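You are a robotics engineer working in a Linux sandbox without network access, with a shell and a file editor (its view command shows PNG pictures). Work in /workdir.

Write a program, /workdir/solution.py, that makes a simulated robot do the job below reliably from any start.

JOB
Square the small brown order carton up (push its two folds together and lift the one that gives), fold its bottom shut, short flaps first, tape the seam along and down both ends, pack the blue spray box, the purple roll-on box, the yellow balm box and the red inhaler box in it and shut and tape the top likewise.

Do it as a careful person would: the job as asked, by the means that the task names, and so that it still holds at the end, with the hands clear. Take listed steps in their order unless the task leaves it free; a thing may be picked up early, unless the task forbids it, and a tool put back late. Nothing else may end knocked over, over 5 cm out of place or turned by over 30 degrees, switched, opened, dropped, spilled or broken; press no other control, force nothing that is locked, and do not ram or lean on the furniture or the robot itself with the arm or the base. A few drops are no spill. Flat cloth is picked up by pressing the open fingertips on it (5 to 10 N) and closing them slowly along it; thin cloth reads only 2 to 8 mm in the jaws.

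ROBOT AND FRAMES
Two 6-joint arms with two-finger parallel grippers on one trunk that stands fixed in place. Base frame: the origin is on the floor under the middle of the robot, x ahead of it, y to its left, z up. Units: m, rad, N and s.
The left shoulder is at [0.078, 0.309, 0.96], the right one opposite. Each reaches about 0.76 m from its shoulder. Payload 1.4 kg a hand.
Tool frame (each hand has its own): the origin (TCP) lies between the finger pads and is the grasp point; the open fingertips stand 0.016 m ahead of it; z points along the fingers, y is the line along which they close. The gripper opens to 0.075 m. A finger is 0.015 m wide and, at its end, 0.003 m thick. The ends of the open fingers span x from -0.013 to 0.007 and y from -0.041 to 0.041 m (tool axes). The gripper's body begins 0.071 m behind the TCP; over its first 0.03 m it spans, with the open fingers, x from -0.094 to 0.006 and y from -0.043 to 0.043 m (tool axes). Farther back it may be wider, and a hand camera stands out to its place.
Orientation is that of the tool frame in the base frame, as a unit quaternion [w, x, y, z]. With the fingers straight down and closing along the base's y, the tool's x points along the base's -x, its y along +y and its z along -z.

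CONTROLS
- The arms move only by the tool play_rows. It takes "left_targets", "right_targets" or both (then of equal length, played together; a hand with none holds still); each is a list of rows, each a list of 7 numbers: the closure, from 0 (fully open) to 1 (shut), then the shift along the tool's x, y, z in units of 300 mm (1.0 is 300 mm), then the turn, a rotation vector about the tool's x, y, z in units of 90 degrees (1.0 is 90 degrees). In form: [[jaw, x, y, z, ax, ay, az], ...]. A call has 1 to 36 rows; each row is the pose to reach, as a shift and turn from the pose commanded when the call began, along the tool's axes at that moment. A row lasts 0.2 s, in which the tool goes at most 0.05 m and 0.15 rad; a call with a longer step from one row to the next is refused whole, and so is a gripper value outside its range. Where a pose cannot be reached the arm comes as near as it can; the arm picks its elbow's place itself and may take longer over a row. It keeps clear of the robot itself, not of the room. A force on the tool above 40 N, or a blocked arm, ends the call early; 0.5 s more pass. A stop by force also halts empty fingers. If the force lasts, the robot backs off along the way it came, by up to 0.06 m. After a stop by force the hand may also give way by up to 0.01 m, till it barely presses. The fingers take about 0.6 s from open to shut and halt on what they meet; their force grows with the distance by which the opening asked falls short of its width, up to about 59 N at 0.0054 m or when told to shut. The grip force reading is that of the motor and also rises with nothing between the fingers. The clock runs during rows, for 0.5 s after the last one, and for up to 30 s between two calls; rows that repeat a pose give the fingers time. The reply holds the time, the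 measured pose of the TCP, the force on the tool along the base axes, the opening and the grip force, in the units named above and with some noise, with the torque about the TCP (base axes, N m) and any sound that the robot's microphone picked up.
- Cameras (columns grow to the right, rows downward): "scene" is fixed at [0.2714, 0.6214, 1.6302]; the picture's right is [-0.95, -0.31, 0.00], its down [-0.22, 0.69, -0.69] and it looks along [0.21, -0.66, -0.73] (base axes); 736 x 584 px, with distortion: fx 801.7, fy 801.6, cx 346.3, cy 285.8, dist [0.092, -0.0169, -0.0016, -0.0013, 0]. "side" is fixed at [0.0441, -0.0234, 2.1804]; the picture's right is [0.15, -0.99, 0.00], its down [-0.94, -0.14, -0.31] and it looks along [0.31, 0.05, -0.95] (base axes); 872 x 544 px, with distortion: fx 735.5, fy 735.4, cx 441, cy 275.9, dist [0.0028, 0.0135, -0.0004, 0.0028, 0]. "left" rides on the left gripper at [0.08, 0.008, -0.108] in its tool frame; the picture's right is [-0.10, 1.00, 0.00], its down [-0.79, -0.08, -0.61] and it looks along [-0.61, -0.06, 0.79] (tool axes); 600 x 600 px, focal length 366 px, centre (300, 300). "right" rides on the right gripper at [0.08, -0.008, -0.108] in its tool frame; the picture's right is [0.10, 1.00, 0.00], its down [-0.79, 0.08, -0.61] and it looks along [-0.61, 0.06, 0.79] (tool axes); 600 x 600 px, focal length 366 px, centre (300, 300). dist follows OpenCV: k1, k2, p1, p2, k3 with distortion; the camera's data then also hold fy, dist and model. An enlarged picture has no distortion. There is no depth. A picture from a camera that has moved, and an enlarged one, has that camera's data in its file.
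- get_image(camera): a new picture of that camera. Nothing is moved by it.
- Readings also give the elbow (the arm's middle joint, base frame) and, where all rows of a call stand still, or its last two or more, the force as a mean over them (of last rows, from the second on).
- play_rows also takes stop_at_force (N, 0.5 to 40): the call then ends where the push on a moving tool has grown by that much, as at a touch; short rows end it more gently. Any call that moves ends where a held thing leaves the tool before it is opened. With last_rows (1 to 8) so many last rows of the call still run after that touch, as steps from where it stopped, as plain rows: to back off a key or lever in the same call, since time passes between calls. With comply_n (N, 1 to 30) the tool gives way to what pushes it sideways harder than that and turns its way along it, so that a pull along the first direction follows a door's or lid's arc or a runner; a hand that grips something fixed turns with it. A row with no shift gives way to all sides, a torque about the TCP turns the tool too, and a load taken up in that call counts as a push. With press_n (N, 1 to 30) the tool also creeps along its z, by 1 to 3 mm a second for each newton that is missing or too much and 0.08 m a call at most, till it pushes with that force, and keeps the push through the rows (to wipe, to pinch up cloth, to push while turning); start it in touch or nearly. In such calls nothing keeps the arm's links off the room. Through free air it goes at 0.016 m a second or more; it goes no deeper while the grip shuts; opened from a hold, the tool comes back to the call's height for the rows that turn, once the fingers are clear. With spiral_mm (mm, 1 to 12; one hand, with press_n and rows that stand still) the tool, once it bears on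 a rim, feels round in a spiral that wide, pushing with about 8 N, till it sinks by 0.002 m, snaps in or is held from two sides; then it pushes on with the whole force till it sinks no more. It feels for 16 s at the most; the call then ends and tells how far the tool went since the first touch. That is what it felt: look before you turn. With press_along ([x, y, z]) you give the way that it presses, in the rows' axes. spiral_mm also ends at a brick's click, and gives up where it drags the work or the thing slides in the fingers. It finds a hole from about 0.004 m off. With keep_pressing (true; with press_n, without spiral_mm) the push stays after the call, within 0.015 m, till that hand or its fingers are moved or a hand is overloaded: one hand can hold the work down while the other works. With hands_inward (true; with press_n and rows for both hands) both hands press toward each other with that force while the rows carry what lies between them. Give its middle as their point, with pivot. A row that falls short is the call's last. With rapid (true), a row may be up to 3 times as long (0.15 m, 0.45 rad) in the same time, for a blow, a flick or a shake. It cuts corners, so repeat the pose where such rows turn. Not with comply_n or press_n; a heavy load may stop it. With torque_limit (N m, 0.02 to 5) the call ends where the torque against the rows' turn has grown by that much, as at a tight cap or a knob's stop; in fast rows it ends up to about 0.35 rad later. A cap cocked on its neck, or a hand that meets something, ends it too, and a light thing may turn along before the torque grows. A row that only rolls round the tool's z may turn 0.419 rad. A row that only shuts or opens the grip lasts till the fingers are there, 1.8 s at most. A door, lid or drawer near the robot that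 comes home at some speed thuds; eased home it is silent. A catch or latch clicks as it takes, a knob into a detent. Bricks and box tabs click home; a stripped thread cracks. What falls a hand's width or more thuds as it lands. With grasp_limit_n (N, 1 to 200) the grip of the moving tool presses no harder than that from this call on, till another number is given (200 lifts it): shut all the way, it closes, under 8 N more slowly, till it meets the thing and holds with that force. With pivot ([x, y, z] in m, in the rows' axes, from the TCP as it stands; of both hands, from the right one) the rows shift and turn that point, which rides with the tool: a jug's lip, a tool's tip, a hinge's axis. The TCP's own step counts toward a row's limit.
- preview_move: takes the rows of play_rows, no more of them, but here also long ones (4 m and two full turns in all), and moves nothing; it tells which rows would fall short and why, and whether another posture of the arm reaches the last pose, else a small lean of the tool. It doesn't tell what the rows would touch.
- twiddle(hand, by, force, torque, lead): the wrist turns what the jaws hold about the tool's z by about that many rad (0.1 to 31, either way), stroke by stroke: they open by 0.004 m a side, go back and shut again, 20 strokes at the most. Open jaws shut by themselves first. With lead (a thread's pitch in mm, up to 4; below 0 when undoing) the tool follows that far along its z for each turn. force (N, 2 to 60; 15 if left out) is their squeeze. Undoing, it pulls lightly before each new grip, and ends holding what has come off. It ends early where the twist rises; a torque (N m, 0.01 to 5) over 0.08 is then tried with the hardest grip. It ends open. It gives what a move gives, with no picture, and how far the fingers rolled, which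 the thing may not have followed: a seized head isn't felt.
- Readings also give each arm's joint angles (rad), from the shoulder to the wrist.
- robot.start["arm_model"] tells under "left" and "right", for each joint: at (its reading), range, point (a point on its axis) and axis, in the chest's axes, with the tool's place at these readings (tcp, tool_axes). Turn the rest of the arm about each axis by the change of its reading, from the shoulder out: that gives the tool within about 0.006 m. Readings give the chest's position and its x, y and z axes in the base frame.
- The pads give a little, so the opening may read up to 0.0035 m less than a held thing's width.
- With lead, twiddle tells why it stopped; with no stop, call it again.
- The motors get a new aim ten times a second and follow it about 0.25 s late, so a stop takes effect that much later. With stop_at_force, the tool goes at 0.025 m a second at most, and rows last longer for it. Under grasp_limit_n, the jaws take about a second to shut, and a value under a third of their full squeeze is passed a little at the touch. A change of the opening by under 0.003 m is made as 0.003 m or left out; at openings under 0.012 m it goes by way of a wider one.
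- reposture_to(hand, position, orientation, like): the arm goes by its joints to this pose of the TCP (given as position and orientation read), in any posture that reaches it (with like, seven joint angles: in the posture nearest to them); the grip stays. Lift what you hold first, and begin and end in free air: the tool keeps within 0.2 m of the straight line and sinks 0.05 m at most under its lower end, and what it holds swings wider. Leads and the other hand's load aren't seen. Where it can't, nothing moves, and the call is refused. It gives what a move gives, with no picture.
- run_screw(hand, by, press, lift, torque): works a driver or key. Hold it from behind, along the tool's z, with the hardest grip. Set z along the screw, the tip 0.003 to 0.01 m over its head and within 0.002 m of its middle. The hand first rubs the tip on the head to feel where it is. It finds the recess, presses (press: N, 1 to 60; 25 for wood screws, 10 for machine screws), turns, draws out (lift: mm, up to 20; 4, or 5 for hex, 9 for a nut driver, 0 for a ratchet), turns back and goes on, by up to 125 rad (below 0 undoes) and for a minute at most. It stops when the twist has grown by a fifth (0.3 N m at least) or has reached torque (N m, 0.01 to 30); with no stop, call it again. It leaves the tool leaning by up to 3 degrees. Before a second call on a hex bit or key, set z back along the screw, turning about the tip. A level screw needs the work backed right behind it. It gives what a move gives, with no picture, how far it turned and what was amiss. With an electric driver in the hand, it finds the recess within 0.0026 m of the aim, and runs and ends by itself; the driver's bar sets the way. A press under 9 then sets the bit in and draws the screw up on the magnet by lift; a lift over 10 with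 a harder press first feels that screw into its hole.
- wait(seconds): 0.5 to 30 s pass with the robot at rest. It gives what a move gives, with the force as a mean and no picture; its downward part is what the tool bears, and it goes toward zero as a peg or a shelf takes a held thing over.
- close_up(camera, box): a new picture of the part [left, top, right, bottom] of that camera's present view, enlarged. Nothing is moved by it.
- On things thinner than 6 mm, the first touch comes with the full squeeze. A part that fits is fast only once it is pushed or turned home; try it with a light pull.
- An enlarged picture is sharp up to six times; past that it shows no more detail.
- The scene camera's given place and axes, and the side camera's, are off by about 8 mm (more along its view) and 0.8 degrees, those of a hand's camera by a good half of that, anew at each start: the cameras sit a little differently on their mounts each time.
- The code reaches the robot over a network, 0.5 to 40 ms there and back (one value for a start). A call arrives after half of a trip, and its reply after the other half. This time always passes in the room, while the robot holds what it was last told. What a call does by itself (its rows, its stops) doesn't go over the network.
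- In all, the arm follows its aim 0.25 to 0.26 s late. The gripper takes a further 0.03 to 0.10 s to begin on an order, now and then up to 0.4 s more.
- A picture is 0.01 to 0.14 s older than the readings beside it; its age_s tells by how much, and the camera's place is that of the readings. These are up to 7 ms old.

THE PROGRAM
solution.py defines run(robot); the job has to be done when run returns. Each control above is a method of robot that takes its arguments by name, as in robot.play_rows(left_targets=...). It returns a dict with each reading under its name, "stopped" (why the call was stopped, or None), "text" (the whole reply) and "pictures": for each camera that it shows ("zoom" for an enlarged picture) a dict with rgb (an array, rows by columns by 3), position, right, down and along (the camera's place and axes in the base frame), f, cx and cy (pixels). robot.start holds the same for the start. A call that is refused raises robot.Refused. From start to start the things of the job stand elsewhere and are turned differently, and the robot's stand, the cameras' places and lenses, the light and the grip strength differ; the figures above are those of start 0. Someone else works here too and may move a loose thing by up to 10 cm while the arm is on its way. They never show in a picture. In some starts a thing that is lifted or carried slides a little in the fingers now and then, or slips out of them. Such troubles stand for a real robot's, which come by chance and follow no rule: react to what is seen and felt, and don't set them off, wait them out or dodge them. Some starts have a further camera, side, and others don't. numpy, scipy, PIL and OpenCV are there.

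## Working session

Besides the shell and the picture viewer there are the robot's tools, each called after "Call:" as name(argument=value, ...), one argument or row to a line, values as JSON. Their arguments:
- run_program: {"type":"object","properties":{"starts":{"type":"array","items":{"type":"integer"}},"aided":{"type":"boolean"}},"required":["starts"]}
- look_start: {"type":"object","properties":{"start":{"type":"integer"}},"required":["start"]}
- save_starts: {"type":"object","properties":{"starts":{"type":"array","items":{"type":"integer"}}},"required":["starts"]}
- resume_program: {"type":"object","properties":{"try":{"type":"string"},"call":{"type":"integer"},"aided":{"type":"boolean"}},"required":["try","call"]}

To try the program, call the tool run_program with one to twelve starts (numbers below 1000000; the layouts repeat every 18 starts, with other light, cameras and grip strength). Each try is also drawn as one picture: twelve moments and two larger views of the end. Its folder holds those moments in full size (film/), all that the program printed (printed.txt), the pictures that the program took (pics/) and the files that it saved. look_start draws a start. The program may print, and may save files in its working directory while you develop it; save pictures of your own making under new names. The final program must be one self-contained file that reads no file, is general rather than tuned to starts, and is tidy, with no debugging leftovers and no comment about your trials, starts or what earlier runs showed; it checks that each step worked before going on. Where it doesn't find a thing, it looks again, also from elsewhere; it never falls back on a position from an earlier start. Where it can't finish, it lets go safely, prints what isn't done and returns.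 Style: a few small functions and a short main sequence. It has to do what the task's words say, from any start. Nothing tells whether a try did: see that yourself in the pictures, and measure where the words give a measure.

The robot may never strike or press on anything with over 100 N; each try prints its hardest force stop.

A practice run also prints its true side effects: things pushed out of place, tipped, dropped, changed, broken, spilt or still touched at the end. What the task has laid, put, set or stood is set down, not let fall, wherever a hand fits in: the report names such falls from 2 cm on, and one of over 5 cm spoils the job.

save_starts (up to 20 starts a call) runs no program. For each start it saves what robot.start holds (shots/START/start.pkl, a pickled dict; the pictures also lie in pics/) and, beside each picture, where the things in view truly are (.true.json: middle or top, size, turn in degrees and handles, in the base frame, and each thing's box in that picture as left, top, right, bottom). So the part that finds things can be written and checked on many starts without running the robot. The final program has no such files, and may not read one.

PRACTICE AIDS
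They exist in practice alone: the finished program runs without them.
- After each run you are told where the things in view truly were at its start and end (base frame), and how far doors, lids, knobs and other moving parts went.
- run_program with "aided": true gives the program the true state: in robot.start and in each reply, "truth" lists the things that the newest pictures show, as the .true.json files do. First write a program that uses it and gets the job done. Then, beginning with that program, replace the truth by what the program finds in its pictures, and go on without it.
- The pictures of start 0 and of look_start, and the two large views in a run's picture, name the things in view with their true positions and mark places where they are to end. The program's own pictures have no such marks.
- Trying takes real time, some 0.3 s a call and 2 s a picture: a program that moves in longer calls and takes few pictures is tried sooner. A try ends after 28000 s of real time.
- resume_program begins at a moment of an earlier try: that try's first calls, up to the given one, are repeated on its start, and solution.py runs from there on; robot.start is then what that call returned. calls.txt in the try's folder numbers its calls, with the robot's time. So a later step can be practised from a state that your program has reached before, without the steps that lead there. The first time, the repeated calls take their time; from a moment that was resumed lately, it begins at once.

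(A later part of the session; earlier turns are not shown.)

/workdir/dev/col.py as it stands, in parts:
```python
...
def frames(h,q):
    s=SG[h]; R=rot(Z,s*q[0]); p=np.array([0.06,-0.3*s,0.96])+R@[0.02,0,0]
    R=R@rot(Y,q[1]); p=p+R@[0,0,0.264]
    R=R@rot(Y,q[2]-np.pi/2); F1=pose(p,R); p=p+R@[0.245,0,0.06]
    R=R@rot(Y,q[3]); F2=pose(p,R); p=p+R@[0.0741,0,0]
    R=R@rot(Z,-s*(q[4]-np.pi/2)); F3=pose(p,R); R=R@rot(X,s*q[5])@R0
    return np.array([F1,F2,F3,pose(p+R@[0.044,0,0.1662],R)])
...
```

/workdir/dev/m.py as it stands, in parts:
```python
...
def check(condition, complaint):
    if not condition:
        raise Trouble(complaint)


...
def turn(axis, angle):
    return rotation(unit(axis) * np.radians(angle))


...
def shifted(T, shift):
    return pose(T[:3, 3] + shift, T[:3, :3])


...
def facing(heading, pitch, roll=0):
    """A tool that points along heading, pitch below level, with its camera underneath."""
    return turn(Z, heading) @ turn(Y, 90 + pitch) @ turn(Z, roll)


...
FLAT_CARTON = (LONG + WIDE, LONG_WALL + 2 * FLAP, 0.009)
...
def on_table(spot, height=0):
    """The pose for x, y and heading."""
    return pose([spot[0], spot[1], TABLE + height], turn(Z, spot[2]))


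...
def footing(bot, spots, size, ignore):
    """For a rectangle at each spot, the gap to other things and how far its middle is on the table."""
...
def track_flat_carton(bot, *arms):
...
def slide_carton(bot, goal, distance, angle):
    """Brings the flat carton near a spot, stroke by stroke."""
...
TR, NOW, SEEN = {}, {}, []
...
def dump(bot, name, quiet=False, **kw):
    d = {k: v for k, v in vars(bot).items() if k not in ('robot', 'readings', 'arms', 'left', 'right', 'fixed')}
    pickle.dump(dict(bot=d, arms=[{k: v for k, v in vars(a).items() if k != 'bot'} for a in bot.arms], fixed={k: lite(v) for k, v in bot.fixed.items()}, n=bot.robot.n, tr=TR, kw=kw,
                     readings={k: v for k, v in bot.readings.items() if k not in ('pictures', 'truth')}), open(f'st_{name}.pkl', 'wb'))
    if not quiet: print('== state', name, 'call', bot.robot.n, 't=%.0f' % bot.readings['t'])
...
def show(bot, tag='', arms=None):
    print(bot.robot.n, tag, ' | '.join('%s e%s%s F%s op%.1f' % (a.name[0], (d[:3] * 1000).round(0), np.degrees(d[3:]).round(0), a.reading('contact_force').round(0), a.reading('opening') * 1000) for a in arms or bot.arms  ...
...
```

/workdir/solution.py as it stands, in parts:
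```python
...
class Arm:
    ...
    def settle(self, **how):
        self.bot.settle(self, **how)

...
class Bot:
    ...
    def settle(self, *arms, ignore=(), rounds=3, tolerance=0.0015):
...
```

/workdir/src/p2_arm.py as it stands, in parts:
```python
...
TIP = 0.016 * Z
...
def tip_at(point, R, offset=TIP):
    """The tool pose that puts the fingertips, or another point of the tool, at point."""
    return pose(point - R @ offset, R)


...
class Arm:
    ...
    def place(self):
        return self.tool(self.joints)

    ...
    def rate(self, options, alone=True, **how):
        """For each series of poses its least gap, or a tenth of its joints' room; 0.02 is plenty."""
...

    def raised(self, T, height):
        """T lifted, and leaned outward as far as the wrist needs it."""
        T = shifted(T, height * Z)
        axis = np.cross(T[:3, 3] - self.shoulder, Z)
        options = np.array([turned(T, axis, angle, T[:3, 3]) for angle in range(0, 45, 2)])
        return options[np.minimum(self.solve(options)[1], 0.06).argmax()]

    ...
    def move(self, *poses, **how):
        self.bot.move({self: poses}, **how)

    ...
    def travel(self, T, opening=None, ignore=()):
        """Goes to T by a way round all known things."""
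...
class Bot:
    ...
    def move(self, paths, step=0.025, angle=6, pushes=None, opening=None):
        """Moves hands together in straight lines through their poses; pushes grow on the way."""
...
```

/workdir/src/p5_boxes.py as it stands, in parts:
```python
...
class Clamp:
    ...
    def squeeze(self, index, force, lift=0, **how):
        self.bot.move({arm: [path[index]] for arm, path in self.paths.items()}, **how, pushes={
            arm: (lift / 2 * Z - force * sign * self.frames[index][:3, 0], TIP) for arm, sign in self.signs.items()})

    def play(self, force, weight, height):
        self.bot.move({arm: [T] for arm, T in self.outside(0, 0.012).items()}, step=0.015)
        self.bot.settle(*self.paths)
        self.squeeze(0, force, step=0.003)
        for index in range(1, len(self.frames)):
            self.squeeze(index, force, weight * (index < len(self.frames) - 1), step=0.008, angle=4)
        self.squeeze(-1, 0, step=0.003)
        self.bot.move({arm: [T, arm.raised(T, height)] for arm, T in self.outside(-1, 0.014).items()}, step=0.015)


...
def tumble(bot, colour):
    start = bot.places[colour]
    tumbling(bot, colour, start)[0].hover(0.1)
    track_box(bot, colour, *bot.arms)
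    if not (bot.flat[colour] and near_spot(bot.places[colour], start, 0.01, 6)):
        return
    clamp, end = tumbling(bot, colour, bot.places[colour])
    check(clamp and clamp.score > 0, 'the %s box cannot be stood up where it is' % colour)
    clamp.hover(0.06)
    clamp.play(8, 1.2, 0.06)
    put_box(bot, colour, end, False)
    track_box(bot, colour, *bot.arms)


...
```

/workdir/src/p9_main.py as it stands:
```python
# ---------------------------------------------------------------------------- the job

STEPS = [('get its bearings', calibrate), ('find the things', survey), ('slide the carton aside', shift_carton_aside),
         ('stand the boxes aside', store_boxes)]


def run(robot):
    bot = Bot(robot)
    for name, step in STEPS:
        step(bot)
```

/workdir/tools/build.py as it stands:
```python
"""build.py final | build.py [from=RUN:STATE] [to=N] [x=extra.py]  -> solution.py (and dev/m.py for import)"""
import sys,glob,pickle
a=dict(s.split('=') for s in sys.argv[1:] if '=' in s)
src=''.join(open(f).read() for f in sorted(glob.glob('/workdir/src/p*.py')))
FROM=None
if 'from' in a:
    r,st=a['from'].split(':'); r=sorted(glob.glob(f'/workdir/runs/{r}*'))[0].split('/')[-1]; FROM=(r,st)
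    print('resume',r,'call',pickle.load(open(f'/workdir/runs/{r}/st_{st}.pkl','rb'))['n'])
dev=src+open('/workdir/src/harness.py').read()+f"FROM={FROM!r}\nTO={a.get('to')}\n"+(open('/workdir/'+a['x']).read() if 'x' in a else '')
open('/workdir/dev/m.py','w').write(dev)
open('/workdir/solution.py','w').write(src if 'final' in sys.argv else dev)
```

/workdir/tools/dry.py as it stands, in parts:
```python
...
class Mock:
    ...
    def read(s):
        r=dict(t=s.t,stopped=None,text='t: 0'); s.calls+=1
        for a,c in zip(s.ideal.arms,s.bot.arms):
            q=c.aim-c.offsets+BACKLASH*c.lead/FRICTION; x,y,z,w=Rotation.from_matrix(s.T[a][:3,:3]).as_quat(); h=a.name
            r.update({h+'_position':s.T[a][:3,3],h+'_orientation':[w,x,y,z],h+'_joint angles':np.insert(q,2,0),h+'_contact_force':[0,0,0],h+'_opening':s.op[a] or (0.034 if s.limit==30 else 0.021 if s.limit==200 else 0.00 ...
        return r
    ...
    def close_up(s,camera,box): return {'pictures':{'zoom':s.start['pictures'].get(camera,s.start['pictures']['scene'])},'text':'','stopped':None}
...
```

Call:
resume_program(
  try="060_start3",
  call=77,
  aided=true,
)

```text
start 3: the program ran to its end; ended at 447 s after 253 calls; force stops 0; side effects: none; picture: runs/062_start3/film.png
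truly, at the start (base frame, m): small brown order carton middle [0.395, -0.147, 0.742], turned -108.0 degrees; blue spray box middle [0.285, 0.301, 0.757], turned 43.0 degrees; small brown order carton inside top [0.35, -0.133, 0.818], turned -108.0 degrees; purple roll-on box middle [0.448, 0.285, 0.757], turned -118.0 degrees; yellow balm box middle [0.401, 0.141, 0.757], turned 2.0 degrees; red inhaler box middle [0.385, 0.06, 0.781], turned 4.0 degrees; small brown order carton left bottom flap middle [0.319, -0.097, 0.748], turned to 0.0 degrees (shut 90.0, open 0.0); small brown order carton front bottom flap middle [0.308, -0.12, 0.742], turned to 0.0 degrees (shut 90.0, open 0.0); small brown order carton left wall middle [0.403, -0.124, 0.748], turned to 2.0 degrees (shut 90.0, open 0.0); small brown order carton back bottom flap middle [0.262, -0.262, 0.751], turned to 0.0 degrees (shut 90.0, open 0.0); small brown order carton right bottom flap middle [0.258, -0.287, 0.744], turned to -0.0 degrees (shut 90.0, open 0.0); small brown order carton back wall middle [0.349, -0.29, 0.751], turned to 178.0 degrees (shut 90.0, open 0.0); small brown order carton left top flap middle [0.486, -0.15, 0.748], turned to 0.0 degrees (shut 90.0, open 0.0); small brown order carton front top flap middle [0.482, -0.175, 0.742], turned to 0.0 degrees (shut 90.0, open 0.0); small brown order carton right wall middle [0.342, -0.314, 0.744], turned to 2.0 degrees (shut 90.0, open 0.0); carton leaflet middle [0.638, 0.12, 0.873], turned -90.0 degrees
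truly, at the end (base frame, m): small brown order carton middle [0.339, -0.182, 0.742], turned -93.0 degrees; blue spray box middle [0.567, -0.183, 0.781], turned 0.0 degrees; small brown order carton inside top [0.292, -0.18, 0.818], turned -93.0 degrees; purple roll-on box middle [0.568, -0.254, 0.781], turned 180.0 degrees; yellow balm box middle [0.562, -0.319, 0.781], turned 0.0 degrees; red inhaler box middle [0.57, -0.392, 0.781], turned 1.0 degrees; small brown order carton left top flap middle [0.428, -0.161, 0.748], turned to 0.0 degrees (shut 90.0, open 0.0); small brown order carton front top flap middle [0.43, -0.186, 0.742], turned to 0.1 degrees (shut 90.0, open 0.0); small brown order carton back top flap middle [0.424, -0.336, 0.751], turned to 0.0 degrees (shut 90.0, open 0.0); small brown order carton left wall middle [0.34, -0.157, 0.748], turned to 2.0 degrees (shut 90.0, open 0.0); small brown order carton right top flap middle [0.419, -0.361, 0.744], turned to -0.0 degrees (shut 90.0, open 0.0); small brown order carton back wall middle [0.332, -0.332, 0.751], turned to 178.0 degrees (shut 90.0, open 0.0); carton leaflet middle [0.638, 0.12, 0.873], turned -90.0 degrees; small brown order carton right wall middle [0.331, -0.357, 0.744], turned to 2.0 degrees (shut 90.0, open 0.0); small brown order carton left bottom flap middle [0.253, -0.153, 0.748], turned to 0.0 degrees (shut 90.0, open 0.0); small brown order carton front bottom flap middle [0.248, -0.178, 0.742], turned to 0.1 degrees (shut 90.0, open 0.0)
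truly, parts that move: small brown order carton left bottom flap turns from 90 (shut) to 0 (open) degrees: 0 at the start, 0 to 0 on the way, 0 at the end; small brown order carton front bottom flap turns from 90 (shut) to 0 (open) degrees: 0 at the start, 0 to 0.1 on the way, 0.1 at the end; small brown order carton left wall turns from 90 (shut) to 0 (open) degrees: 2 at the start, 2 to 2 on the way, 2 at the end; small brown order carton back bottom flap turns from 90 (shut) to 0 (open) degrees: 0 at the start, 0 to 0 on the way, 0 at the end; small brown order carton right bottom flap turns from 90 (shut) to 0 (open) degrees: -0 at the start, -0 to -0 on the way, 0 at the end; small brown order carton back wall turns from 90 (shut) to 0 (open) degrees: 178 at the start, 178 to 178 on the way, 178 at the end; small brown order carton left top flap turns from 90 (shut) to 0 (open) degrees: 0 at the start, 0 to 0 on the way, 0 at the end; small brown order carton front top flap turns from 90 (shut) to 0 (open) degrees: 0 at the start, 0 to 0.1 on the way, 0.1 at the end
  100 carry_box right red [ 0.569 -0.398  0.147]  22s
  125 slide_box left yellow [ 0.378  0.024 63.135] flat 24s
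138 sq0 l e[-5 0 0][-1 1 -1] F[ 6 8 -1] op0.0 | r e[2 0 4][ 0 -1 -0] F[ -6 -13  3] op0.0
141 sq3 l e[ 7 -7 9][-3 -2 0] F[-5 9 0] op0.0 | r e[ 4 -2 4][-1 -1 -0] F[-12 -5  1] op0.0
  147 tumble yellow [ 0.436 -0.006 62.274]  25s
  172 carry_box right yellow [ 0.561 -0.325  0.166]  23s
  191 slide_box left purple [ 0.4    0.023 87.832] flat 17s
203 sq0 l e[ 1 -1 4][-2 0 0] F[-9 11 4] op0.0 | r e[ 1 -1 2][ 1 1 -1] F[ -8 -12  3] op0.0
206 sq3 l e[-22 -8 -10][-1 5 -4] F[-1 8 6] op0.0 | r e[10 3 11][ 2 -2 -1] F[ 5 -7 6] op0.0
  212 tumble purple [  0.338   0.021 278.649]  20s
  235 carry_box right purple [  0.568  -0.258 179.47 ]  21s
  254 slide_box left blue [ 0.368  0.015 88.453] flat 17s
267 sq0 l e[ 1 -3 4][-2 1 0] F[-9 12 2] op0.0 | r e[ 1 -1 1][ 0 -0 -0] F[-12 -11  4] op0.0
270 sq3 l e[-29 -4 -19][ 1 7 -5] F[-1 6 3] op0.0 | r e[12 13 16][ 4 -3 0] F[ 4 -7 5] op0.0
  280 tumble blue [  0.306   0.016 -82.751] flat 29s
293 sq0 l e[ 0 -2 6][-2 -1 -1] F[-5 12 4] op0.0 | r e[9 3 5][ 2 -1 -1] F[ -1 -12  6] op0.0
296 sq3 l e[-2 -2 2][-0 -1 -0] F[-9 4 2] op0.0 | r e[12 4 -2][ 1 -4 -0] F[-6 -7 0] op0.0
  306 tumble blue [  0.388   0.029 -77.61 ]  26s
  330 carry_box right blue [  0.567  -0.187 180.148]  23s
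done 3 stand the boxes aside real 251s
  blue[0 -4 0]   purple[-0 -4 -1]   yellow[-1 -6 0]   red[-1 -6 -1]   leaflet[2 3 -0]   gun[-3 -6 -0] 
== state 4 call 330 t=446
```

```bash
cd /workdir && python3 - <<'EOF'
s=open('src/p5_boxes.py').read()
s=s.replace("""            self.squeeze(index, force, weight * (index < len(self.frames) - 1), step=0.008, angle=4)
""","""            self.squeeze(index, force, weight * (index < len(self.frames) - 1), step=0.008, angle=4)
            self.bot.settle(*self.paths, ignore=[self.frames[index][:3, 0]], rounds=2, tolerance=0.003)
""").replace("clamp.play(8, 1.2, 0.06)","clamp.play(6.5, 1.2, 0.06)")
open('src/p5_boxes.py','w').write(s)
EOF
for r in 011 013 026 036; do echo "#### $r"; cat runs/${r}_start3/solution.py | cut -c1-220; done
```

```text
#### 011
import sys; sys.path.insert(0,'/workdir/dev')
from lib import *
def tipshot(b,h,name):
    z=b.call('close_up',camera=h,box=[240,190,360,310]); b.note(z); save(name,z['pictures']['zoom'])
def run(robot):
    b=Bot(robot); k=b.restore('010_start3','touched'); L0,R0,A,u,w=[k[n] for n in 'L0 R0 A u w'.split()]
    for i,(hl,hr) in enumerate([(0.000,0.006)]):
        b.go(left=shift(L0,0.015*Z),right=shift(R0,0.015*Z),v=0.01)
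        b.go(left=shift(L0,hl*Z),right=shift(R0,hr*Z),v=0.003); b.show(('set',hl,hr))
        for d in (0.02,0.04,0.06,0.08,0.10,0.12):
            b.go(left=shift(L0,hl*Z+d*u),right=shift(R0,hr*Z-d*u),v=0.005); b.show(d)
            if d==0.02: tipshot(b,'left','l0'); tipshot(b,'right','r0'); b.zoom('side',A+0.35*u,0.03,'s0')
            if d>0.07: b.pic('side'); b.state()
        tipshot(b,'left','l1'); tipshot(b,'right','r1'); b.zoom('side',A+0.35*u,0.03,'s1')
        b.go(right=shift(b.want['right'],0.03*Z),v=0.005); b.show('lift'); b.pic('side'); b.state()
    b.dump('x')
#### 013
import sys; sys.path.insert(0,'/workdir/dev')
from lib import *
def run(robot):
    b=Bot(robot); k=b.restore('010_start3','touched'); L0,R0,A,u,w=[k[n] for n in 'L0 R0 A u w'.split()]
    b.restore('012_start3','x')
    b.go(left=shift(L0,0.005*u),right=shift(b.want['right'],0.02*u-0.01*Z),v=0.005); b.pic('side'); b.state()
    for i in range(4):
        b.go(right=shift(b.want['right'],0.02*u),v=0.005); b.show(i); b.pic('side'); b.state()
    b.call('wait',seconds=10); b.pic('side'); b.state()
    b.dump('x')
#### 026
import sys; sys.path.insert(0,'/workdir/dev')
from lib import *
def run(robot):
    b=Bot(robot); b.restore('019_start3','y')
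    c=np.array([0.406,-0.142,0.7435]); u=rot(Z,rad(-109))@X; w=np.cross(Z,u); a=rad(-109)
    R=aim(w*np.sin(rad(35))-Z*np.cos(rad(35)),x=-u); p=c-0.119*w-0.06*u
    b.go(left=shift(b.want['left'],0.1*Z-0.06*u)); b.jmove(left=tip(p-0.05*w+0.09*Z-0.03*u,R)); b.go(left=[tip(p-0.02*w+0.03*Z,R),tip(p+0.008*Z,R)],v=0.01); b.go(left=tip(p-0.016*Z,R),v=0.004); b.show('pin'); b.pic('side
    def P(th,r=0.11): return c+0.1*u+r*(np.cos(rad(th))*u+np.sin(rad(th))*Z)
    def V(th,t,out=0.005):
        return tip(P(th,0.122)+0.02*w+out*(np.sin(rad(th))*u-np.cos(rad(th))*Z),rot(w,rad(t))@down(a+np.pi/2,rad(10)))
    b.go(right=V(75,30,0.04))
    for th,t in ((75,30),(100,30),(120,30),(130,30),(140,30)):
        b.go(right=V(th,t),v=0.005); b.show(th); b.pic('side'); b.state()
    b.dump('x')
    b.call('wait',seconds=20)
    b.pic('side','b'); b.state()
    b.go(right=[V(th,30) for th in (130,120,110,100,90,80,70)],v=0.01); b.go(right=V(70,30,0.05)); b.pic('side'); b.state()
    b.call('wait',seconds=10); b.pic('side'); b.state()
    b.dump('y')
#### 036
import sys; sys.path.insert(0,'/workdir/dev')
from ops import *
c=np.array([0.414,-0.142,0.8185]); yaw=-104
def K(p,yaw,th=0): return pose(p,rot(Z,rad(yaw))@rot(X,rad(-th)))
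def G(depth=0.038,pitch=0,dz=0,g=38):
    z=Y*np.cos(rad(g))+X*np.sin(rad(g)); R=aim(z*np.cos(rad(pitch))-Z*np.sin(rad(pitch)),x=np.cross(Z,z))
    return pose(np.array([0.01,-0.129+0.038,0.0765+dz])+(depth-0.038)*z,R)
K0=K(c,yaw); goal=np.array([0.41,-0.09,0.869])
pre=[K0@G(0.0,20,0.10),K0@G(-0.035,20,0.07),K0@G(-0.035,18,0.018)]; ins=[K0@G(0.0,14,0.012),K0@G(0.038,12,0.008)]
turn=[K(c+0.035*Z,yaw,12)@G(),K((0.39,-0.11,0.895),-90,30)@G(),K((0.39,-0.09,0.91),-70,60)@G(),K(goal+0.02*Z,-55,90)@G()]
def run(robot):
    b=Bot(robot); b.restore('026_start3','y'); u=yawv(yaw); w=np.cross(Z,u)
    T=b.want['left']; b.go(left=[shift(T,0.03*Z),shift(T,0.05*Z-0.03*w),shift(T,0.1*Z-0.04*w),shift(T,0.22*Z-0.02*w)],right=shift(b.want['right'],0.12*u+0.08*Z),v=0.015)
    b.jmove(left=pre[0],jaws={'left':0.0}); b.go(left=pre[1:]); b.show('pre',['left']); b.pic('left','l')
    b.go(left=ins,v=0.008); b.show('in',['left']); b.pic('side','b'); b.state()
    b.go(jl=1.0); b.show('shut',['left']); b.pic('side'); b.state()
    for T in turn: b.go(left=T,v=0.015); b.show('',['left']); b.pic('side'); b.state()
    b.go(left=K(goal,-55,90)@G(),v=0.005); b.show('down',['left']); b.pic('side','d'); b.state()
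    b.go(jl=0.4); T=b.want['left']; b.go(left=shift(T,-0.05*T[:3,2]+0.04*Z),v=0.01); b.pic('scene'); b.state(); print({k:v['centre'] for k,v in b.now.items() if 'wall' in k})
    b.dump('y')
if __name__=='__main__':
    for T in pre+ins+turn: print(T[:3,3].round(3),round(ik('left',T)[1],2),round(gap_body('left',T),3))
```

```bash
cd /workdir && for r in 010 012; do echo "#### $r"; cat runs/${r}_start3/solution.py | cut -c1-260;  cat runs/${r}_start3/printed.txt | cut -c1-200 | head -40; done; echo; cat runs/011_start3/printed.txt | cut -c1-200|head -24;  cat runs/026_start3/printed.txt | cut -c1-200 | head -30; grep -n "def down\|def tip\|def aim\|def hd" -A4 dev/*.py | head -40
```

```text
#### 010
import sys; sys.path.insert(0,'/workdir/dev')
from lib import *
def run(robot):
    b=Bot(robot); b.note(robot.start)
    r=b.tr['red inhaler box']; G=pose(np.array(r['centre'])+0.015*Z-0.02*X,down(rad(r['yaw'])))
    b.jmove(left=shift(G,0.1*Z),right=pose([0.3,-0.35,0.95],down())); b.go(left=G,v=0.02); b.show('pre'); b.go(jl=1,grasp_limit_n=25); b.show('grip')
    b.go(left=shift(G,0.08*Z),v=0.015); b.show('lift'); print(wrench(b,'left'))
    P=pose([0.43,0.285,0.775+0.056],down(rad(50)))
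    b.go(left=[shift(P,0.06*Z),P],v=0.02); b.go(jl=0); b.go(left=shift(P,0.08*Z)); b.go(jl=1,jr=1,grasp_limit_n=200)
    c=b.tr['carton']; a=rad(c['yaw']); u=np.array([np.cos(a),np.sin(a),0]); w=np.cross(Z,u); A=np.array(c['centre'])-0.1*u; A[2]=0.74
    RL=rot(w,rad(-30))@down(a+np.pi/2,rad(15)); RR=rot(w,rad(30))@down(a+np.pi/2)
    L0=tip(A-0.015*u,RL); R0=tip(A+0.365*u,RR)
    b.jmove(left=shift(L0,0.15*Z),right=shift(R0,0.12*Z))
    b.go(left=shift(L0,0.02*Z),right=shift(R0,0.02*Z),v=0.02)
    d=touch(b,H)
    L0=shift(L0,Z*(b.at('left')[2,3]-L0[2,3])); R0=shift(R0,Z*(b.at('right')[2,3]-R0[2,3]))
    b.dump('touched',L0=L0,R0=R0,A=A,u=u,w=w)
    for hl,hr in [(-0.002,0.005),(-0.002,0.008),(0.0,0.003)]:
        b.go(left=shift(L0,0.015*Z),right=shift(R0,0.015*Z),v=0.01)
        b.go(left=shift(L0,hl*Z),right=shift(R0,hr*Z),v=0.003); b.show(('set',hl,hr))
        for d in (0.02,0.04,0.06):
            b.go(left=shift(L0,hl*Z+d*u),right=shift(R0,hr*Z-d*u),v=0.005); b.show(d)
        b.pic('side'); b.state()
        b.go(right=shift(b.want['right'],0.03*Z),v=0.005); b.show('lift'); b.pic('side'); b.state()
        if b.now.get('left wall',{}).get('now',0)>6: break
        b.go(right=shift(b.want['right'],-0.03*Z),v=0.005)
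        b.go(left=shift(L0,hl*Z),right=shift(R0,hr*Z),v=0.01)
    b.dump('x')
2 pre l e[-4 3 1][1 1 0] F[1 0 2] op75.1 | r e[-0 -0 0][ 0 -0 -0] F[ 6 -0 2] op75.1
3 grip l e[-1 1 -1][ 0 -0 0] F[ 2 -0 4] op34.0 | r e[-0 -0 -0][ 0 -0 -0] F[ 6 -1 1] op75.1
4 lift l e[ 1 -1 -5][0 0 0] F[ 0 2 -5] op34.0 | r e[-0 -0 -0][ 0 -0 -0] F[5 0 2] op75.1
[-0.4445  2.722   1.459  -0.2285 -0.098  -0.0937]
   touch left [ 0.4291 -0.04    0.7414] [-2.6  2.1  5.5]
   touch right [ 0.3129 -0.4005  0.7383] [-1.3 -0.8 10.7]
== state touched call 18
20 ('set', -0.002, 0.005) l e[-2 -4 4][-0 -0 -1] F[-0 -0 3] op0.0 | r e[-1 -1 1][ 0 -0 -0] F[-1 0 2] op0.0
21 0.02 l e[5 9 3][ 1 -0 1] F[-8 8 3] op0.0 | r e[-4 -7 -1][-1 0 0] F[ 1 -8 -2] op0.0
22 0.04 l e[12 26 3][ 3 -0 2] F[-8 14 8] op0.0 | r e[ -8 -24 -2][-5 1 0] F[ -1 -13  1] op0.0
23 0.06 l e[17 43 3][6 0 3] F[-6 17 10] op0.0 | r e[-13 -41 -2][-9 2 -0] F[ -3 -17  5] op0.0
  T  [0.398, -0.144, 0.743] -108.0 1 {'bbf': 0.0, 'btf': 0.0, 'bw': 178.0, 'fbf': 0.0, 'lbf': 0.0, 'ltf': 0.4, 'lw': 2.0, 'rbf': -0.0, 'rtf': -0.0, 'rw': 2.0}
25 lift l e[17 43 3][7 0 3] F[-6 18 11] op0.0 | r e[ -0 -43 -10][-10  0 -0] F[ -4 -11 -3] op0.0
  T  [0.403, -0.144, 0.749] -106.0 3 {'bbf': 0.0, 'btf': 0.0, 'bw': 178.0, 'fbf': 0.2, 'lbf': 0.0, 'ltf': 0.4, 'lw': 2.0, 'rbf': -0.0, 'rtf': -0.0, 'rw': 2.0}
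30 ('set', -0.002, 0.008) l e[ 0 -1 4][-0 -0 -0] F[ 0 -0 3] op0.0 | r e[ 2 -7 -0][-2 -0 0] F[-1 1 3] op0.0
31 0.02 l e[5 9 3][ 1 -0 1] F[-6 9 4] op0.0 | r e[-0 -8 -3][-2 -1 0] F[ 2 -8 -2] op0.0
32 0.04 l e[11 26 3][ 3 -0 2] F[-8 14 8] op0.0 | r e[ -4 -25 -3][-5 0 0] F[ -2 -12  0] op0.0
33 0.06 l e[17 44 3][6 0 3] F[-6 18 10] op0.0 | r e[ -9 -42 -3][-9 2 -0] F[ -4 -16  3] op0.0
  T  [0.405, -0.145, 0.742] -106.0 0 {'bbf': 0.0, 'bw': 178.0, 'fbf': 0.5, 'ftf': 0.0, 'lbf': -0.0, 'ltf': 0.3, 'lw': 2.0, 'rbf': 0.4, 'rtf': -0.0, 'rw': 2.0}
35 lift l e[17 44 3][ 7 -0 4] F[-7 18 10] op0.0 | r e[ -1 -42 -10][-10  0  0] F[ -3 -12 -3] op0.0
  T  [0.408, -0.145, 0.748] -104.0 4 {'bbf': 0.0, 'bw': 178.0, 'fbf': 0.5, 'ftf': 0.0, 'lbf': -0.0, 'ltf': -0.1, 'lw': 2.0, 'rbf': 0.4, 'rtf': -0.0, 'rw': 2.0}
40 ('set', 0.0, 0.003) l e[-2 -2 6][-1 0 -0] F[ 0 -1 4] op0.0 | r e[ 1 -7 0][-2 0 0] F[-1 2 3] op0.0
41 0.02 l e[6 8 3][ 0 -1 1] F[-6 7 3] op0.0 | r e[-3 -7 -0][-1 -0 0] F[ 0 -9 -2] op0.0
42 0.04 l e[20 25 3][ 3 -2 3] F[-7 13 6] op0.0 | r e[ -6 -22 -0][-5 1 -0] F[ -2 -12  2] op0.0
43 0.06 l e[25 42 3][ 6 -2 4] F[-5 17 8] op0.0 | r e[-11 -39 -0][-8 2 -0] F[ -4 -17  6] op0.0
  T  [0.414, -0.146, 0.742] -108.0 0 {'bbf': 0.0, 'bw': 178.0, 'fbf': 0.5, 'ftf': 0.0, 'lbf': -0.0, 'ltf': -0.4, 'lw': 2.0, 'rbf': 0.4, 'rtf': -0.0, 'rw': 2.0}
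45 lift l e[26 43 3][ 6 -2 4] F[-4 17 8] op0.0 | r e[ -1 -40 -10][-10  0  0] F[ -3 -11 -4] op0.0
  T  [0.418, -0.146, 0.747] -106.0 3 {'bbf': 0.0, 'bw': 178.0, 'fbf': 0.4, 'ftf': 0.0, 'lbf': -0.0, 'ltf': -0.4, 'lw': 2.0, 'rbf': 0.4, 'rtf': -0.0, 'rw': 2.0}
== state x call 48
#### 012
import sys; sys.path.insert(0,'/workdir/dev')
from lib import *
def run(robot):
    b=Bot(robot); k=b.restore('010_start3','touched'); L0,R0,A,u,w=[k[n] for n in 'L0 R0 A u w'.split()]
    b.restore('011_start3','x')
    print(A,u,w,L0,R0)
    t0=(R0@[0,0,0.016,1])[:3]
    for th,push,lp in [(14,0.10,0.11),(20,0.07,0.08),(30,0.05,0.06),(45,0.04,0.04),(60,0.03,0.03),(75,0.02,0.03),(90,0.015,0.03)]:
        a=rad(th); d=-0.15*(1-np.cos(a))*u+0.15*np.sin(a)*Z
        b.go(left=shift(L0,lp*u),right=shift(R0,d-push*u),v=0.008); b.show(th); b.pic('side'); b.state()
    b.dump('x')
[ 0.4259 -0.0519  0.74  ] [-0.309  -0.9511  0.    ] [ 0.9511 -0.309   0.    ] [[-0.9586  0.2676  0.0969  0.429 ]
 [ 0.1754  0.8236 -0.5393 -0.029 ]
 [-0.2241 -0.5    -0.8365  0.7547]
 [ 0.      0.      0.      1.    ]] [[-0.9511  0.2676  0.1545  0.3106]
 [ 0.309   0.8236  0.4755 -0.4066]
 [ 0.      0.5    -0.866   0.7521]
 [ 0.      0.      0.      1.    ]]
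38 14 l e[46 86 3][15 -4 8] F[ 9 13 11] op0.0 | r e[ -9 -76 -19][-21  4 -1] F[ -6 -14 -1] op0.0
  T  [0.414, -0.143, 0.742] -108.0 0 {'bbf': 0.0, 'btf': 0.0, 'bw': 173.8, 'fbf': 0.1, 'lbf': 0.0, 'ltf': -0.4, 'lw': 6.2, 'rbf': -0.0, 'rtf': 0.0, 'rw': 6.2}
40 20 l e[37 60 2][12 -4 6] F[9 8 8] op0.0 | r e[ -2 -54 -15][-15  2 -0] F[ -2 -10 -4] op0.0
  T  [0.414, -0.143, 0.744] -108.0 1 {'bbf': 0.0, 'btf': 0.0, 'bw': 169.3, 'fbf': 0.1, 'lbf': 0.0, 'ltf': -0.4, 'lw': 10.7, 'rbf': -0.0, 'rtf': 0.0, 'rw': 10.7}
42 30 l e[32 43 2][ 8 -4 5] F[8 5 6] op0.0 | r e[ -1 -42 -11][-11  1  0] F[-1 -7 -2] op0.0
  T  [0.413, -0.142, 0.752] -109.0 6 {'bbf': 0.0, 'btf': 0.0, 'bw': 169.3, 'fbf': 0.1, 'lbf': 0.0, 'ltf': -0.4, 'lw': 10.7, 'rbf': -0.0, 'rtf': 0.0, 'rw': 10.7}
44 45 l e[27 26 2][ 5 -4 4] F[9 2 1] op0.0 | r e[ -3 -45 -7][-11  0 -0] F[ -5 -12 -1] op0.0
  T  [0.414, -0.141, 0.763] -109.0 12 {'bbf': 0.0, 'bw': 169.3, 'fbf': 0.1, 'ftf': 0.1, 'lbf': 0.0, 'ltf': -0.3, 'lw': 10.7, 'rbf': -0.0, 'rtf': 0.0, 'rw': 10.7}
46 60 l e[24 18 2][ 3 -4 3] F[ 8 -1 1] op0.0 | r e[ 1 -15 -1][-4 -1 -0] F[-1 -5 -0] op0.0
  T  [0.41, -0.143, 0.743] -110.0 0 {'bbf': 0.0, 'btf': 0.0, 'bw': 120.5, 'fbf': 0.1, 'lbf': 0.0, 'ltf': -0.3, 'lw': 59.5, 'rbf': -0.0, 'rtf': 0.0, 'rw': 59.5}
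48 75 l e[24 18 2][ 3 -4 3] F[ 8 -0 1] op0.0 | r e[ -2 -10 -2][-3 0 -0] F[-1 -3 -2] op0.0
  T  [0.407, -0.143, 0.743] -111.0 0 {'bbf': 0.0, 'btf': 0.0, 'bw': 108.1, 'fbf': 0.1, 'lbf': 0.0, 'ltf': -0.3, 'lw': 71.9, 'rbf': -0.0, 'rtf': 0.0, 'rw': 71.9}
50 90 l e[23 17 2][ 3 -3 3] F[ 8 -1 -0] op0.0 | r e[-2 -7 -1][-2 0 -0] F[-1 -4 -3] op0.0
  T  [0.408, -0.142, 0.764] -111.0 12 {'bbf': 0.0, 'btf': 0.0, 'bw': 109.3, 'fbf': 0.1, 'lbf': 0.0, 'ltf': -0.3, 'lw': 70.7, 'rbf': -0.0, 'rtf': 0.0, 'rw': 70.7}
== state x call 51

20 ('set', 0.0, 0.006) l e[-0 -4 5][-0 -1 -1] F[ 1 -0 3] op0.0 | r e[-1 -1 0][ 0 -0 -0] F[-1 1 3] op0.0
21 0.02 l e[9 8 3][ 1 -1 1] F[-7 9 3] op0.0 | r e[-2 -7 -2][-1 -0 0] F[ 1 -7 -3] op0.0
25 0.04 l e[19 24 3][ 3 -2 2] F[-7 12 6] op0.0 | r e[ -6 -23 -2][-5 1 -0] F[ -1 -13  1] op0.0
26 0.06 l e[24 42 3][ 6 -1 4] F[-7 18 9] op0.0 | r e[-11 -40 -2][-9 2 -0] F[ -4 -17  5] op0.0
27 0.08 l e[31 59 3][ 9 -2 5] F[-7 22 11] op0.0 | r e[-16 -56 -1][-12  3 -0] F[ -7 -21  7] op0.0
  T  [0.406, -0.144, 0.742] -109.0 0 {'bbf': 0.0, 'btf': 0.0, 'bw': 178.0, 'fbf': 0.1, 'lbf': 0.0, 'ltf': 0.0, 'lw': 2.0, 'rbf': -0.0, 'rtf': -0.0, 'rw': 2.0}
29 0.1 l e[39 76 3][12 -2 6] F[-5 25 14] op0.0 | r e[-22 -71 -1][-16  5 -1] F[ -8 -25 10] op0.0
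  T  [0.407, -0.144, 0.742] -110.0 0 {'bbf': 0.0, 'btf': 0.0, 'bw': 178.0, 'fbf': 0.1, 'lbf': 0.0, 'ltf': 0.0, 'lw': 2.0, 'rbf': -0.0, 'rtf': -0.0, 'rw': 2.0}
31 0.12 l e[46 93 4][15 -3 7] F[-4 28 14] op0.0 | r e[-27 -87 -1][-20  6 -2] F[-10 -29 15] op0.0
  T  [0.408, -0.144, 0.742] -110.0 0 {'bbf': 0.0, 'btf': 0.0, 'bw': 178.0, 'fbf': 0.1, 'lbf': 0.0, 'ltf': 0.0, 'lw': 2.0, 'rbf': -0.0, 'rtf': 0.0, 'rw': 2.0}
36 lift l e[48 95 2][16 -4 8] F[-4 27 16] op0.0 | r e[-12 -88 -19][-22  4 -2] F[ -7 -23 -2] op0.0
  T  [0.414, -0.143, 0.742] -108.0 0 {'bbf': 0.0, 'btf': 0.0, 'bw': 173.9, 'fbf': 0.1, 'lbf': 0.0, 'ltf': -0.4, 'lw': 6.1, 'rbf': -0.0, 'rtf': 0.0, 'rw': 6.1}
== state x call 37
111 pin l e[ 5 -4 14][-0 -2 0] F[-4 6 9] op0.0 | r e[-0 0 -1][ 0 0 -0] F[5 1 0] op0.0
  T  [0.404, -0.146, 0.742] -107.0 0 lw60 rw60
114 75 l e[ 5 -5 14][-0 -2 0] F[-4 5 8] op0.0 | r e[-4 -2 -2][-0 0 -0] F[-1 -1 -5] op0.0
  T  [0.405, -0.146, 0.742] -107.0 0 lw76 rw76
116 100 l e[ 7 -6 14][-1 -2 0] F[-3 5 8] op0.0 | r e[ 0 -2 0][-1 -0 -0] F[-7 -2 0] op0.0
  T  [0.409, -0.144, 0.742] -105.0 0 lw99 rw99
118 120 l e[ 7 -6 14][-1 -2 0] F[-4 6 7] op0.0 | r e[-3 -5 -1][-1 0 -0] F[-6 -3 1] op0.0
  T  [0.409, -0.145, 0.742] -105.0 0 ltf4 lw118 rw118
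120 130 l e[ 7 -6 14][-1 -2 0] F[-4 6 7] op0.0 | r e[-4 -4 0][-0 1 0] F[-7 -2 1] op0.0
  T  [0.409, -0.145, 0.742] -105.0 0 lw128 rw128
122 140 l e[ 8 -6 14][-1 -2 0] F[-3 5 7] op0.0 | r e[-4 -7 6][-0 1 -0] F[-8 -4 5] op0.0
  T  [0.411, -0.143, 0.742] -105.0 0 lw135 rw135
== state x call 123
  T  [0.413, -0.142, 0.742] -104.0 0 lw135 rw135
  T  [0.414, -0.142, 0.742] -104.0 0 ltf3 lw93 rw93
  T  [0.414, -0.142, 0.742] -104.0 0 lw92 rw92
== state y call 130
dev/kin.py:13:def aim(z,x=None,y=None):
dev/kin.py-14-    z=unit(z)
dev/kin.py-15-    if y is None: y=np.cross(z,x)
dev/kin.py-16-    y=unit(y-z*(np.asarray(y)@z)); return np.column_stack([np.cross(y,z),y,z])
dev/kin.py-17-R0=np.array([[0,0,1],[0,1,0],[-1,0,0]],float)
--
dev/lib.py:8:def down(yaw=0.0,tilt=0.0):
dev/lib.py-9-    return rot(Z,yaw)@rot(Y,-tilt)@np.diag([-1.,1,-1])
dev/lib.py-10-def lerp(A,B,t): return pose(A[:3,3]+(B[:3,3]-A[:3,3])*t,A[:3,:3]@Rot.from_rotvec(rv(A[:3,:3].T@B[:3,:3])*t).as_matrix())
dev/lib.py-11-def gap(A,B): return np.linalg.norm(B[:3,3]-A[:3,3]),np.linalg.norm(rv(A[:3,:3].T@B[:3,:3]))
dev/lib.py:12:def tip(p,R,off=(0,0,0.016)): return pose(np.asarray(p,float)-R@np.asarray(off,float),R)
dev/lib.py-13-def shift(T,d): return pose(T[:3,3]+d,T[:3,:3])
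dev/lib.py-14-def line(A,Bs,v=0.03,w=0.11):
dev/lib.py-15-    out=[]
dev/lib.py-16-    if isinstance(Bs,np.ndarray): Bs=[Bs]
--
dev/m.py:181:def tip_at(point, R, offset=TIP):
dev/m.py-182-    """The tool pose that puts the fingertips, or another point of the tool, at point."""
dev/m.py-183-    return pose(point - R @ offset, R)
dev/m.py-184-
dev/m.py-185-
--
dev/ops.py:7:def hd(deg,pitch): return down(rad(deg),rad(90-pitch))
dev/ops.py-8-class Top:
dev/ops.py-9-    """mouth of the standing carton: c centre at short-hinge height, seam heading"""
dev/ops.py-10-    def __init__(s,c,head): s.c=np.array(c,float); s.h=head; s.d=yawv(head); s.n=yawv(head-90)
dev/ops.py-11-    def P(s,a,n,z): return s.c+a*s.d+n*s.n+z*Z
```

```bash
cd /workdir && python3 - <<'EOF'
s=open('src/p2_arm.py').read()
s=s.replace('''    def raised(self, T, height):''','''    def choose(self, options, costs=0, **how):
        """The series of poses that has enough room and costs least."""
        options = np.array(options)
        scores = self.rate(options, **how)
        best = (np.minimum(scores, 0.012) - costs - (scores < 0)).argmax()
        check(scores[best] >= 0, 'the %s arm has no room for its work' % self.name)
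        return options[best]

    def raised(self, T, height):''')
open('src/p2_arm.py','w').write(s)
EOF
cat > src/p6_square.py <<'EOF'
# ---------------------------------------------------------------------------- squaring the carton

def free_spot_near(bot, ideal, size, inside, gap=0.012):
    """The spot nearest to ideal where the carton is that far on the table and off other things."""
    shifts = np.array(sorted(itertools.product(np.arange(-0.15, 0.151, 0.005), repeat=2), key=np.linalg.norm))
    spots = ideal + np.c_[shifts, np.zeros(len(shifts))]
    gaps, insides = footing(bot, spots, size, ('carton',))
    return spots[np.minimum(np.minimum(gaps - gap, insides - inside), 0).argmax()]


def bring_carton_back(bot):
    slide_carton(bot, free_spot_near(bot, [0.385, -0.21, -105], FLAT_CARTON, 0.115), 0.012, 5)
    bot.fold = 2

EOF
python3 - <<'EOF'
s=open('/workdir/src/p9_main.py').read()
s=s.replace("('stand the boxes aside', store_boxes)]","('stand the boxes aside', store_boxes), ('bring the carton back', bring_carton_back)]")
open('/workdir/src/p9_main.py','w').write(s)
EOF
cat > x/a.py <<'EOF'
def theta(bot):
    bot.robot.close_up(camera='scene', box=[300, 200, 500, 360]); return NOW.get('left wall', {}).get('now'), NOW.get('carton', {}).get('tilt')
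def extra(bot):
    L, R = bot.arms
    for k, (tl, sl, hl, sr, hr) in enumerate([(15, 0, 0, 0, 0.006), (12, 15, 0, 15, 0.007), (12, -15, 0, 15, 0.007), (12, 15, 0, 15, 0.004), (12, 15, 0, 15, 0.009)]):
        track_flat_carton(bot)
        F = on_table(bot.places['carton']); u = F[:3, 0]
        TL = F @ tip_at([-0.175, 0, 0], turn(Z, sl) @ turn(Y, -35) @ facing(90, 90 - tl))
        TR_ = F @ tip_at([0.175, 0, 0], turn(Z, sr) @ turn(Y, 30) @ facing(90, 90))
        if k == 0:
            L.travel(L.raised(shifted(TL, -0.012 * u), 0.06), 0); R.travel(R.raised(shifted(TR_, 0.012 * u), 0.06), 0); dump(bot, 'h')
        bot.move({L: [shifted(TL, -0.012 * u + 0.012 * Z)], R: [shifted(TR_, 0.012 * u + 0.012 * Z)]}); bot.settle(L, R)
        bot.move({L: [shifted(TL, -0.012 * u - 0.002 * Z)], R: [shifted(TR_, 0.012 * u - 0.002 * Z)]}, step=0.003, pushes={a: (-3 * Z, TIP) for a in bot.arms})
        dl, dr = L.place[2, 3] - TL[2, 3], R.place[2, 3] - TR_[2, 3]
        TL, TR_ = shifted(TL, (dl + hl) * Z), shifted(TR_, (dr + hr) * Z)
        bot.move({L: [shifted(TL, -0.012 * u)], R: [shifted(TR_, 0.012 * u)]}, step=0.003, pushes={L: (-2 * Z, TIP), R: (0 * Z, TIP)})
        bot.move({L: [shifted(TL, -0.006 * u)], R: [shifted(TR_, 0.006 * u)]}, step=0.003); R.settle(tolerance=0.0007)
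        out = []
        for f in (3, 9, 16):
            bot.move({L: [TL], R: [TR_]}, step=0.003, pushes={L: (f * u - 2 * Z, TIP), R: (-f * u, TIP)})
            out.append(round((R.place[2, 3] - TR_[2, 3]) * 1000, 1))
        print('variant', k, 'table', round(dl * 1000, 1), round(dr * 1000, 1), 'dz', out, theta(bot)); show(bot, '16')
        R.move(shifted(TR_, 0.014 * Z), step=0.003); R.settle(ignore=[u], rounds=1); res = [theta(bot)]
        for f in (19, 22, 25):
            if (res[-1][0] or 0) > 4.5: break
            bot.move({L: [], R: []}, pushes={L: (f * u - 2 * Z, TIP), R: (-f * u, TIP)}); res.append(theta(bot))
        print('    ', res); show(bot, 'up')
        R.move(TR_, step=0.003)
        for f in (12, 4, 0): bot.move({L: [], R: []}, pushes={L: (f * u, TIP), R: (-f * u, TIP)})
        bot.move({L: [shifted(TL, -0.012 * u + 0.012 * Z)], R: [shifted(TR_, 0.012 * u + 0.012 * Z)]}); print('     after', theta(bot))
EOF
python3 tools/build.py from=062_start3:4 x=x/a.py && V=1 python3 tools/dry.py 3 | cut -c1-250 | tail -12
```

```text
resume 062_start3 call 330
variant 3 table -2.0 -2.0 dz [np.float64(0.0), np.float64(0.0), np.float64(0.0)] (None, None)
431 16 l e[0 0 0][0 0 0] F[0 0 0] op4.0 | r e[0 0 0][0 0 0] F[0 0 0] op4.0
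     [(None, None), (None, None), (None, None), (None, None)]
439 up l e[0 0 0][0 0 0] F[0 0 0] op4.0 | r e[0 0 0][0 0 0] F[0 0 0] op4.0
     after (None, None)
variant 4 table -2.0 -2.0 dz [np.float64(0.0), np.float64(0.0), np.float64(0.0)] (None, None)
455 16 l e[0 0 0][0 0 0] F[0 0 0] op4.0 | r e[0 0 0][0 0 0] F[0 0 0] op4.0
     [(None, None), (None, None), (None, None), (None, None)]
463 up l e[0 0 0][0 0 0] F[0 0 0] op4.0 | r e[0 0 0][0 0 0] F[0 0 0] op4.0
     after (None, None)

t=122 calls=93 {'arms': (0.172, ['extra:1539']), 'trunkL': (0.023, ['extra:1548']), 'trunkR': (0.016, ['extra:1558']), 'roomL': (0.226, ['rest:827']), 'roomR': (0.282, ['rest:827'])}
```

Call:
resume_program(
  try="062_start3",
  call=330,
  aided=true,
)

```text
start 3: the program ran to its end; ended at 596 s after 152 calls; force stops 0; side effects: order carton is still touched; picture: runs/063_start3/film.png
truly, at the start (base frame, m): small brown order carton middle [0.395, -0.147, 0.742], turned -108.0 degrees; blue spray box middle [0.285, 0.301, 0.757], turned 43.0 degrees; small brown order carton inside top [0.35, -0.133, 0.818], turned -108.0 degrees; purple roll-on box middle [0.448, 0.285, 0.757], turned -118.0 degrees; yellow balm box middle [0.401, 0.141, 0.757], turned 2.0 degrees; red inhaler box middle [0.385, 0.06, 0.781], turned 4.0 degrees; small brown order carton left bottom flap middle [0.319, -0.097, 0.748], turned to 0.0 degrees (shut 90.0, open 0.0); small brown order carton front bottom flap middle [0.308, -0.12, 0.742], turned to 0.0 degrees (shut 90.0, open 0.0); small brown order carton left wall middle [0.403, -0.124, 0.748], turned to 2.0 degrees (shut 90.0, open 0.0); small brown order carton back bottom flap middle [0.262, -0.262,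 0.751], turned to 0.0 degrees (shut 90.0, open 0.0); small brown order carton right bottom flap middle [0.258, -0.287, 0.744], turned to -0.0 degrees (shut 90.0, open 0.0); small brown order carton back wall middle [0.349, -0.29, 0.751], turned to 178.0 degrees (shut 90.0, open 0.0); small brown order carton left top flap middle [0.486, -0.15, 0.748], turned to 0.0 degrees (shut 90.0, open 0.0); small brown order carton front top flap middle [0.482, -0.175, 0.742], turned to 0.0 degrees (shut 90.0, open 0.0); small brown order carton right wall middle [0.342, -0.314, 0.744], turned to 2.0 degrees (shut 90.0, open 0.0); carton leaflet middle [0.638, 0.12, 0.873], turned -90.0 degrees
truly, at the end (base frame, m): small brown order carton middle [0.381, -0.105, 0.745], turned -107.0 degrees; blue spray box middle [0.568, -0.183, 0.781], turned 0.0 degrees; small brown order carton inside top [0.335, -0.094, 0.822], turned -107.0 degrees; purple roll-on box middle [0.568, -0.254, 0.781], turned 180.0 degrees; yellow balm box middle [0.562, -0.319, 0.781], turned 0.0 degrees; red inhaler box middle [0.57, -0.392, 0.781], turned 1.0 degrees; small brown order carton left wall middle [0.388, -0.081, 0.753], turned to 2.0 degrees (shut 90.0, open 0.0); small brown order carton right wall middle [0.33, -0.272, 0.742], turned to 2.0 degrees (shut 90.0, open 0.0); small brown order carton left bottom flap middle [0.305, -0.055, 0.753], turned to 0.0 degrees (shut 90.0, open 0.0); small brown order carton right top flap middle [0.414, -0.298, 0.742], turned to 0.0 degrees (shut 90.0, open 0.0); small brown order carton back wall middle [0.337, -0.248, 0.749], turned to 178.0 degrees (shut 90.0, open 0.0); small brown order carton left top flap middle [0.472, -0.106, 0.753], turned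 to 0.0 degrees (shut 90.0, open 0.0); small brown order carton front bottom flap middle [0.294, -0.078, 0.745], turned to 0.1 degrees (shut 90.0, open 0.0); small brown order carton back top flap middle [0.425, -0.275, 0.749], turned to 0.0 degrees (shut 90.0, open 0.0); small brown order carton right bottom flap middle [0.247, -0.247, 0.742], turned to 0.0 degrees (shut 90.0, open 0.0); small brown order carton front top flap middle [0.468, -0.131, 0.745], turned to 0.1 degrees (shut 90.0, open 0.0)
truly, parts that move: small brown order carton left bottom flap turns from 90 (shut) to 0 (open) degrees: 0 at the start, 0 to 0 on the way, 0 at the end; small brown order carton front bottom flap turns from 90 (shut) to 0 (open) degrees: 0 at the start, 0 to 0.1 on the way, 0.1 at the end; small brown order carton left wall turns from 90 (shut) to 0 (open) degrees: 2 at the start, 2 to 8.7 on the way, 2 at the end; small brown order carton back bottom flap turns from 90 (shut) to 0 (open) degrees: 0 at the start, 0 to 0 on the way, 0 at the end; small brown order carton right bottom flap turns from 90 (shut) to 0 (open) degrees: -0 at the start, -0 to -0 on the way, 0 at the end; small brown order carton back wall turns from 90 (shut) to 0 (open) degrees: 178 at the start, 171.3 to 178 on the way, 178 at the end; small brown order carton left top flap turns from 90 (shut) to 0 (open) degrees: 0 at the start, 0 to 0 on the way, 0 at the end; small brown order carton front top flap turns from 90 (shut) to 0 (open) degrees: 0 at the start, 0 to 0.1 on the way, 0.1 at the end
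done 4 bring the carton back real 17s
== state 5 call 350 t=465
== state h call 354 t=476
variant 0 table 0.5 -0.7 dz [np.float64(-0.1), np.float64(-0.2), np.float64(1.6)] (2.0, 0)
366 16 l e[-4 -0 2][-0 0 -1] F[-1 19 2] op0.0 | r e[-1 4 2][ 1 -0 -0] F[ -0 -19 -3] op0.0
     [(2.0, 3), (8.7, 0)]
371 up l e[-4 -2 3][-0 0 -1] F[ 0 22 4] op0.0 | r e[-1 6 4][ 1 0 -0] F[ -4 -20  2] op0.0
     after (2.0, 0)
variant 1 table 0.3 -0.9 dz [np.float64(1.9), np.float64(2.1), np.float64(2.4)] (2.0, 0)
393 16 l e[-1 4 3][ 0 1 -0] F[-3 22 6] op0.0 | r e[-1 6 2][ 1 -0 -0] F[ 1 -19  0] op0.0
     [(7.6, 0)]
396 up l e[-3 2 2][ 0 1 -0] F[-2 21 6] op0.0 | r e[2 6 3][ 1 -1 -1] F[ 0 -18 -1] op0.0
     after (2.0, 0)
variant 2 table 0.3 -0.8 dz [np.float64(1.0), np.float64(1.1), np.float64(1.5)] (2.0, 0)
418 16 l e[-2 3 3][0 1 0] F[-4 20 6] op0.0 | r e[-4 7 1][ 1 1 -0] F[ 0 -18 -0] op0.0
     [(8.7, 0)]
421 up l e[-1 2 3][0 1 0] F[-4 21 6] op0.0 | r e[-3 9 5][ 2 1 -1] F[ -1 -19 -2] op0.0
     after (2.0, 0)
variant 3 table 0.5 -0.7 dz [np.float64(-1.4), np.float64(-1.0), np.float64(-0.9)] (2.0, 0)
443 16 l e[-5 -1 3][ 0 1 -1] F[-2 20 5] op0.0 | r e[ 0 1 -1][ 0 -0 -0] F[ -1 -18 -4] op0.0
     [(2.0, 3), (2.0, 3), (2.0, 3), (2.0, 3)]
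451 up l e[-7 -4 3][-0 1 -1] F[-2 29 5] op0.0 | r e[1 3 3][ 0 0 -0] F[ -5 -23 -1] op0.0
     after (2.0, 2)
variant 4 table -0.0 -0.9 dz [np.float64(0.1), np.float64(0.5), np.float64(1.0)] (2.0, 0)
473 16 l e[-4 1 3][-1 1 -0] F[-3 21 5] op0.0 | r e[1 2 1][ 0 -1 -1] F[ -3 -18  0] op0.0
     [(8.1, 0)]
476 up l e[-5 0 2][-1 1 -0] F[-3 20 6] op0.0 | r e[4 2 3][ 1 -1 -1] F[ 0 -18 -2] op0.0
     after (2.0, 2)
```

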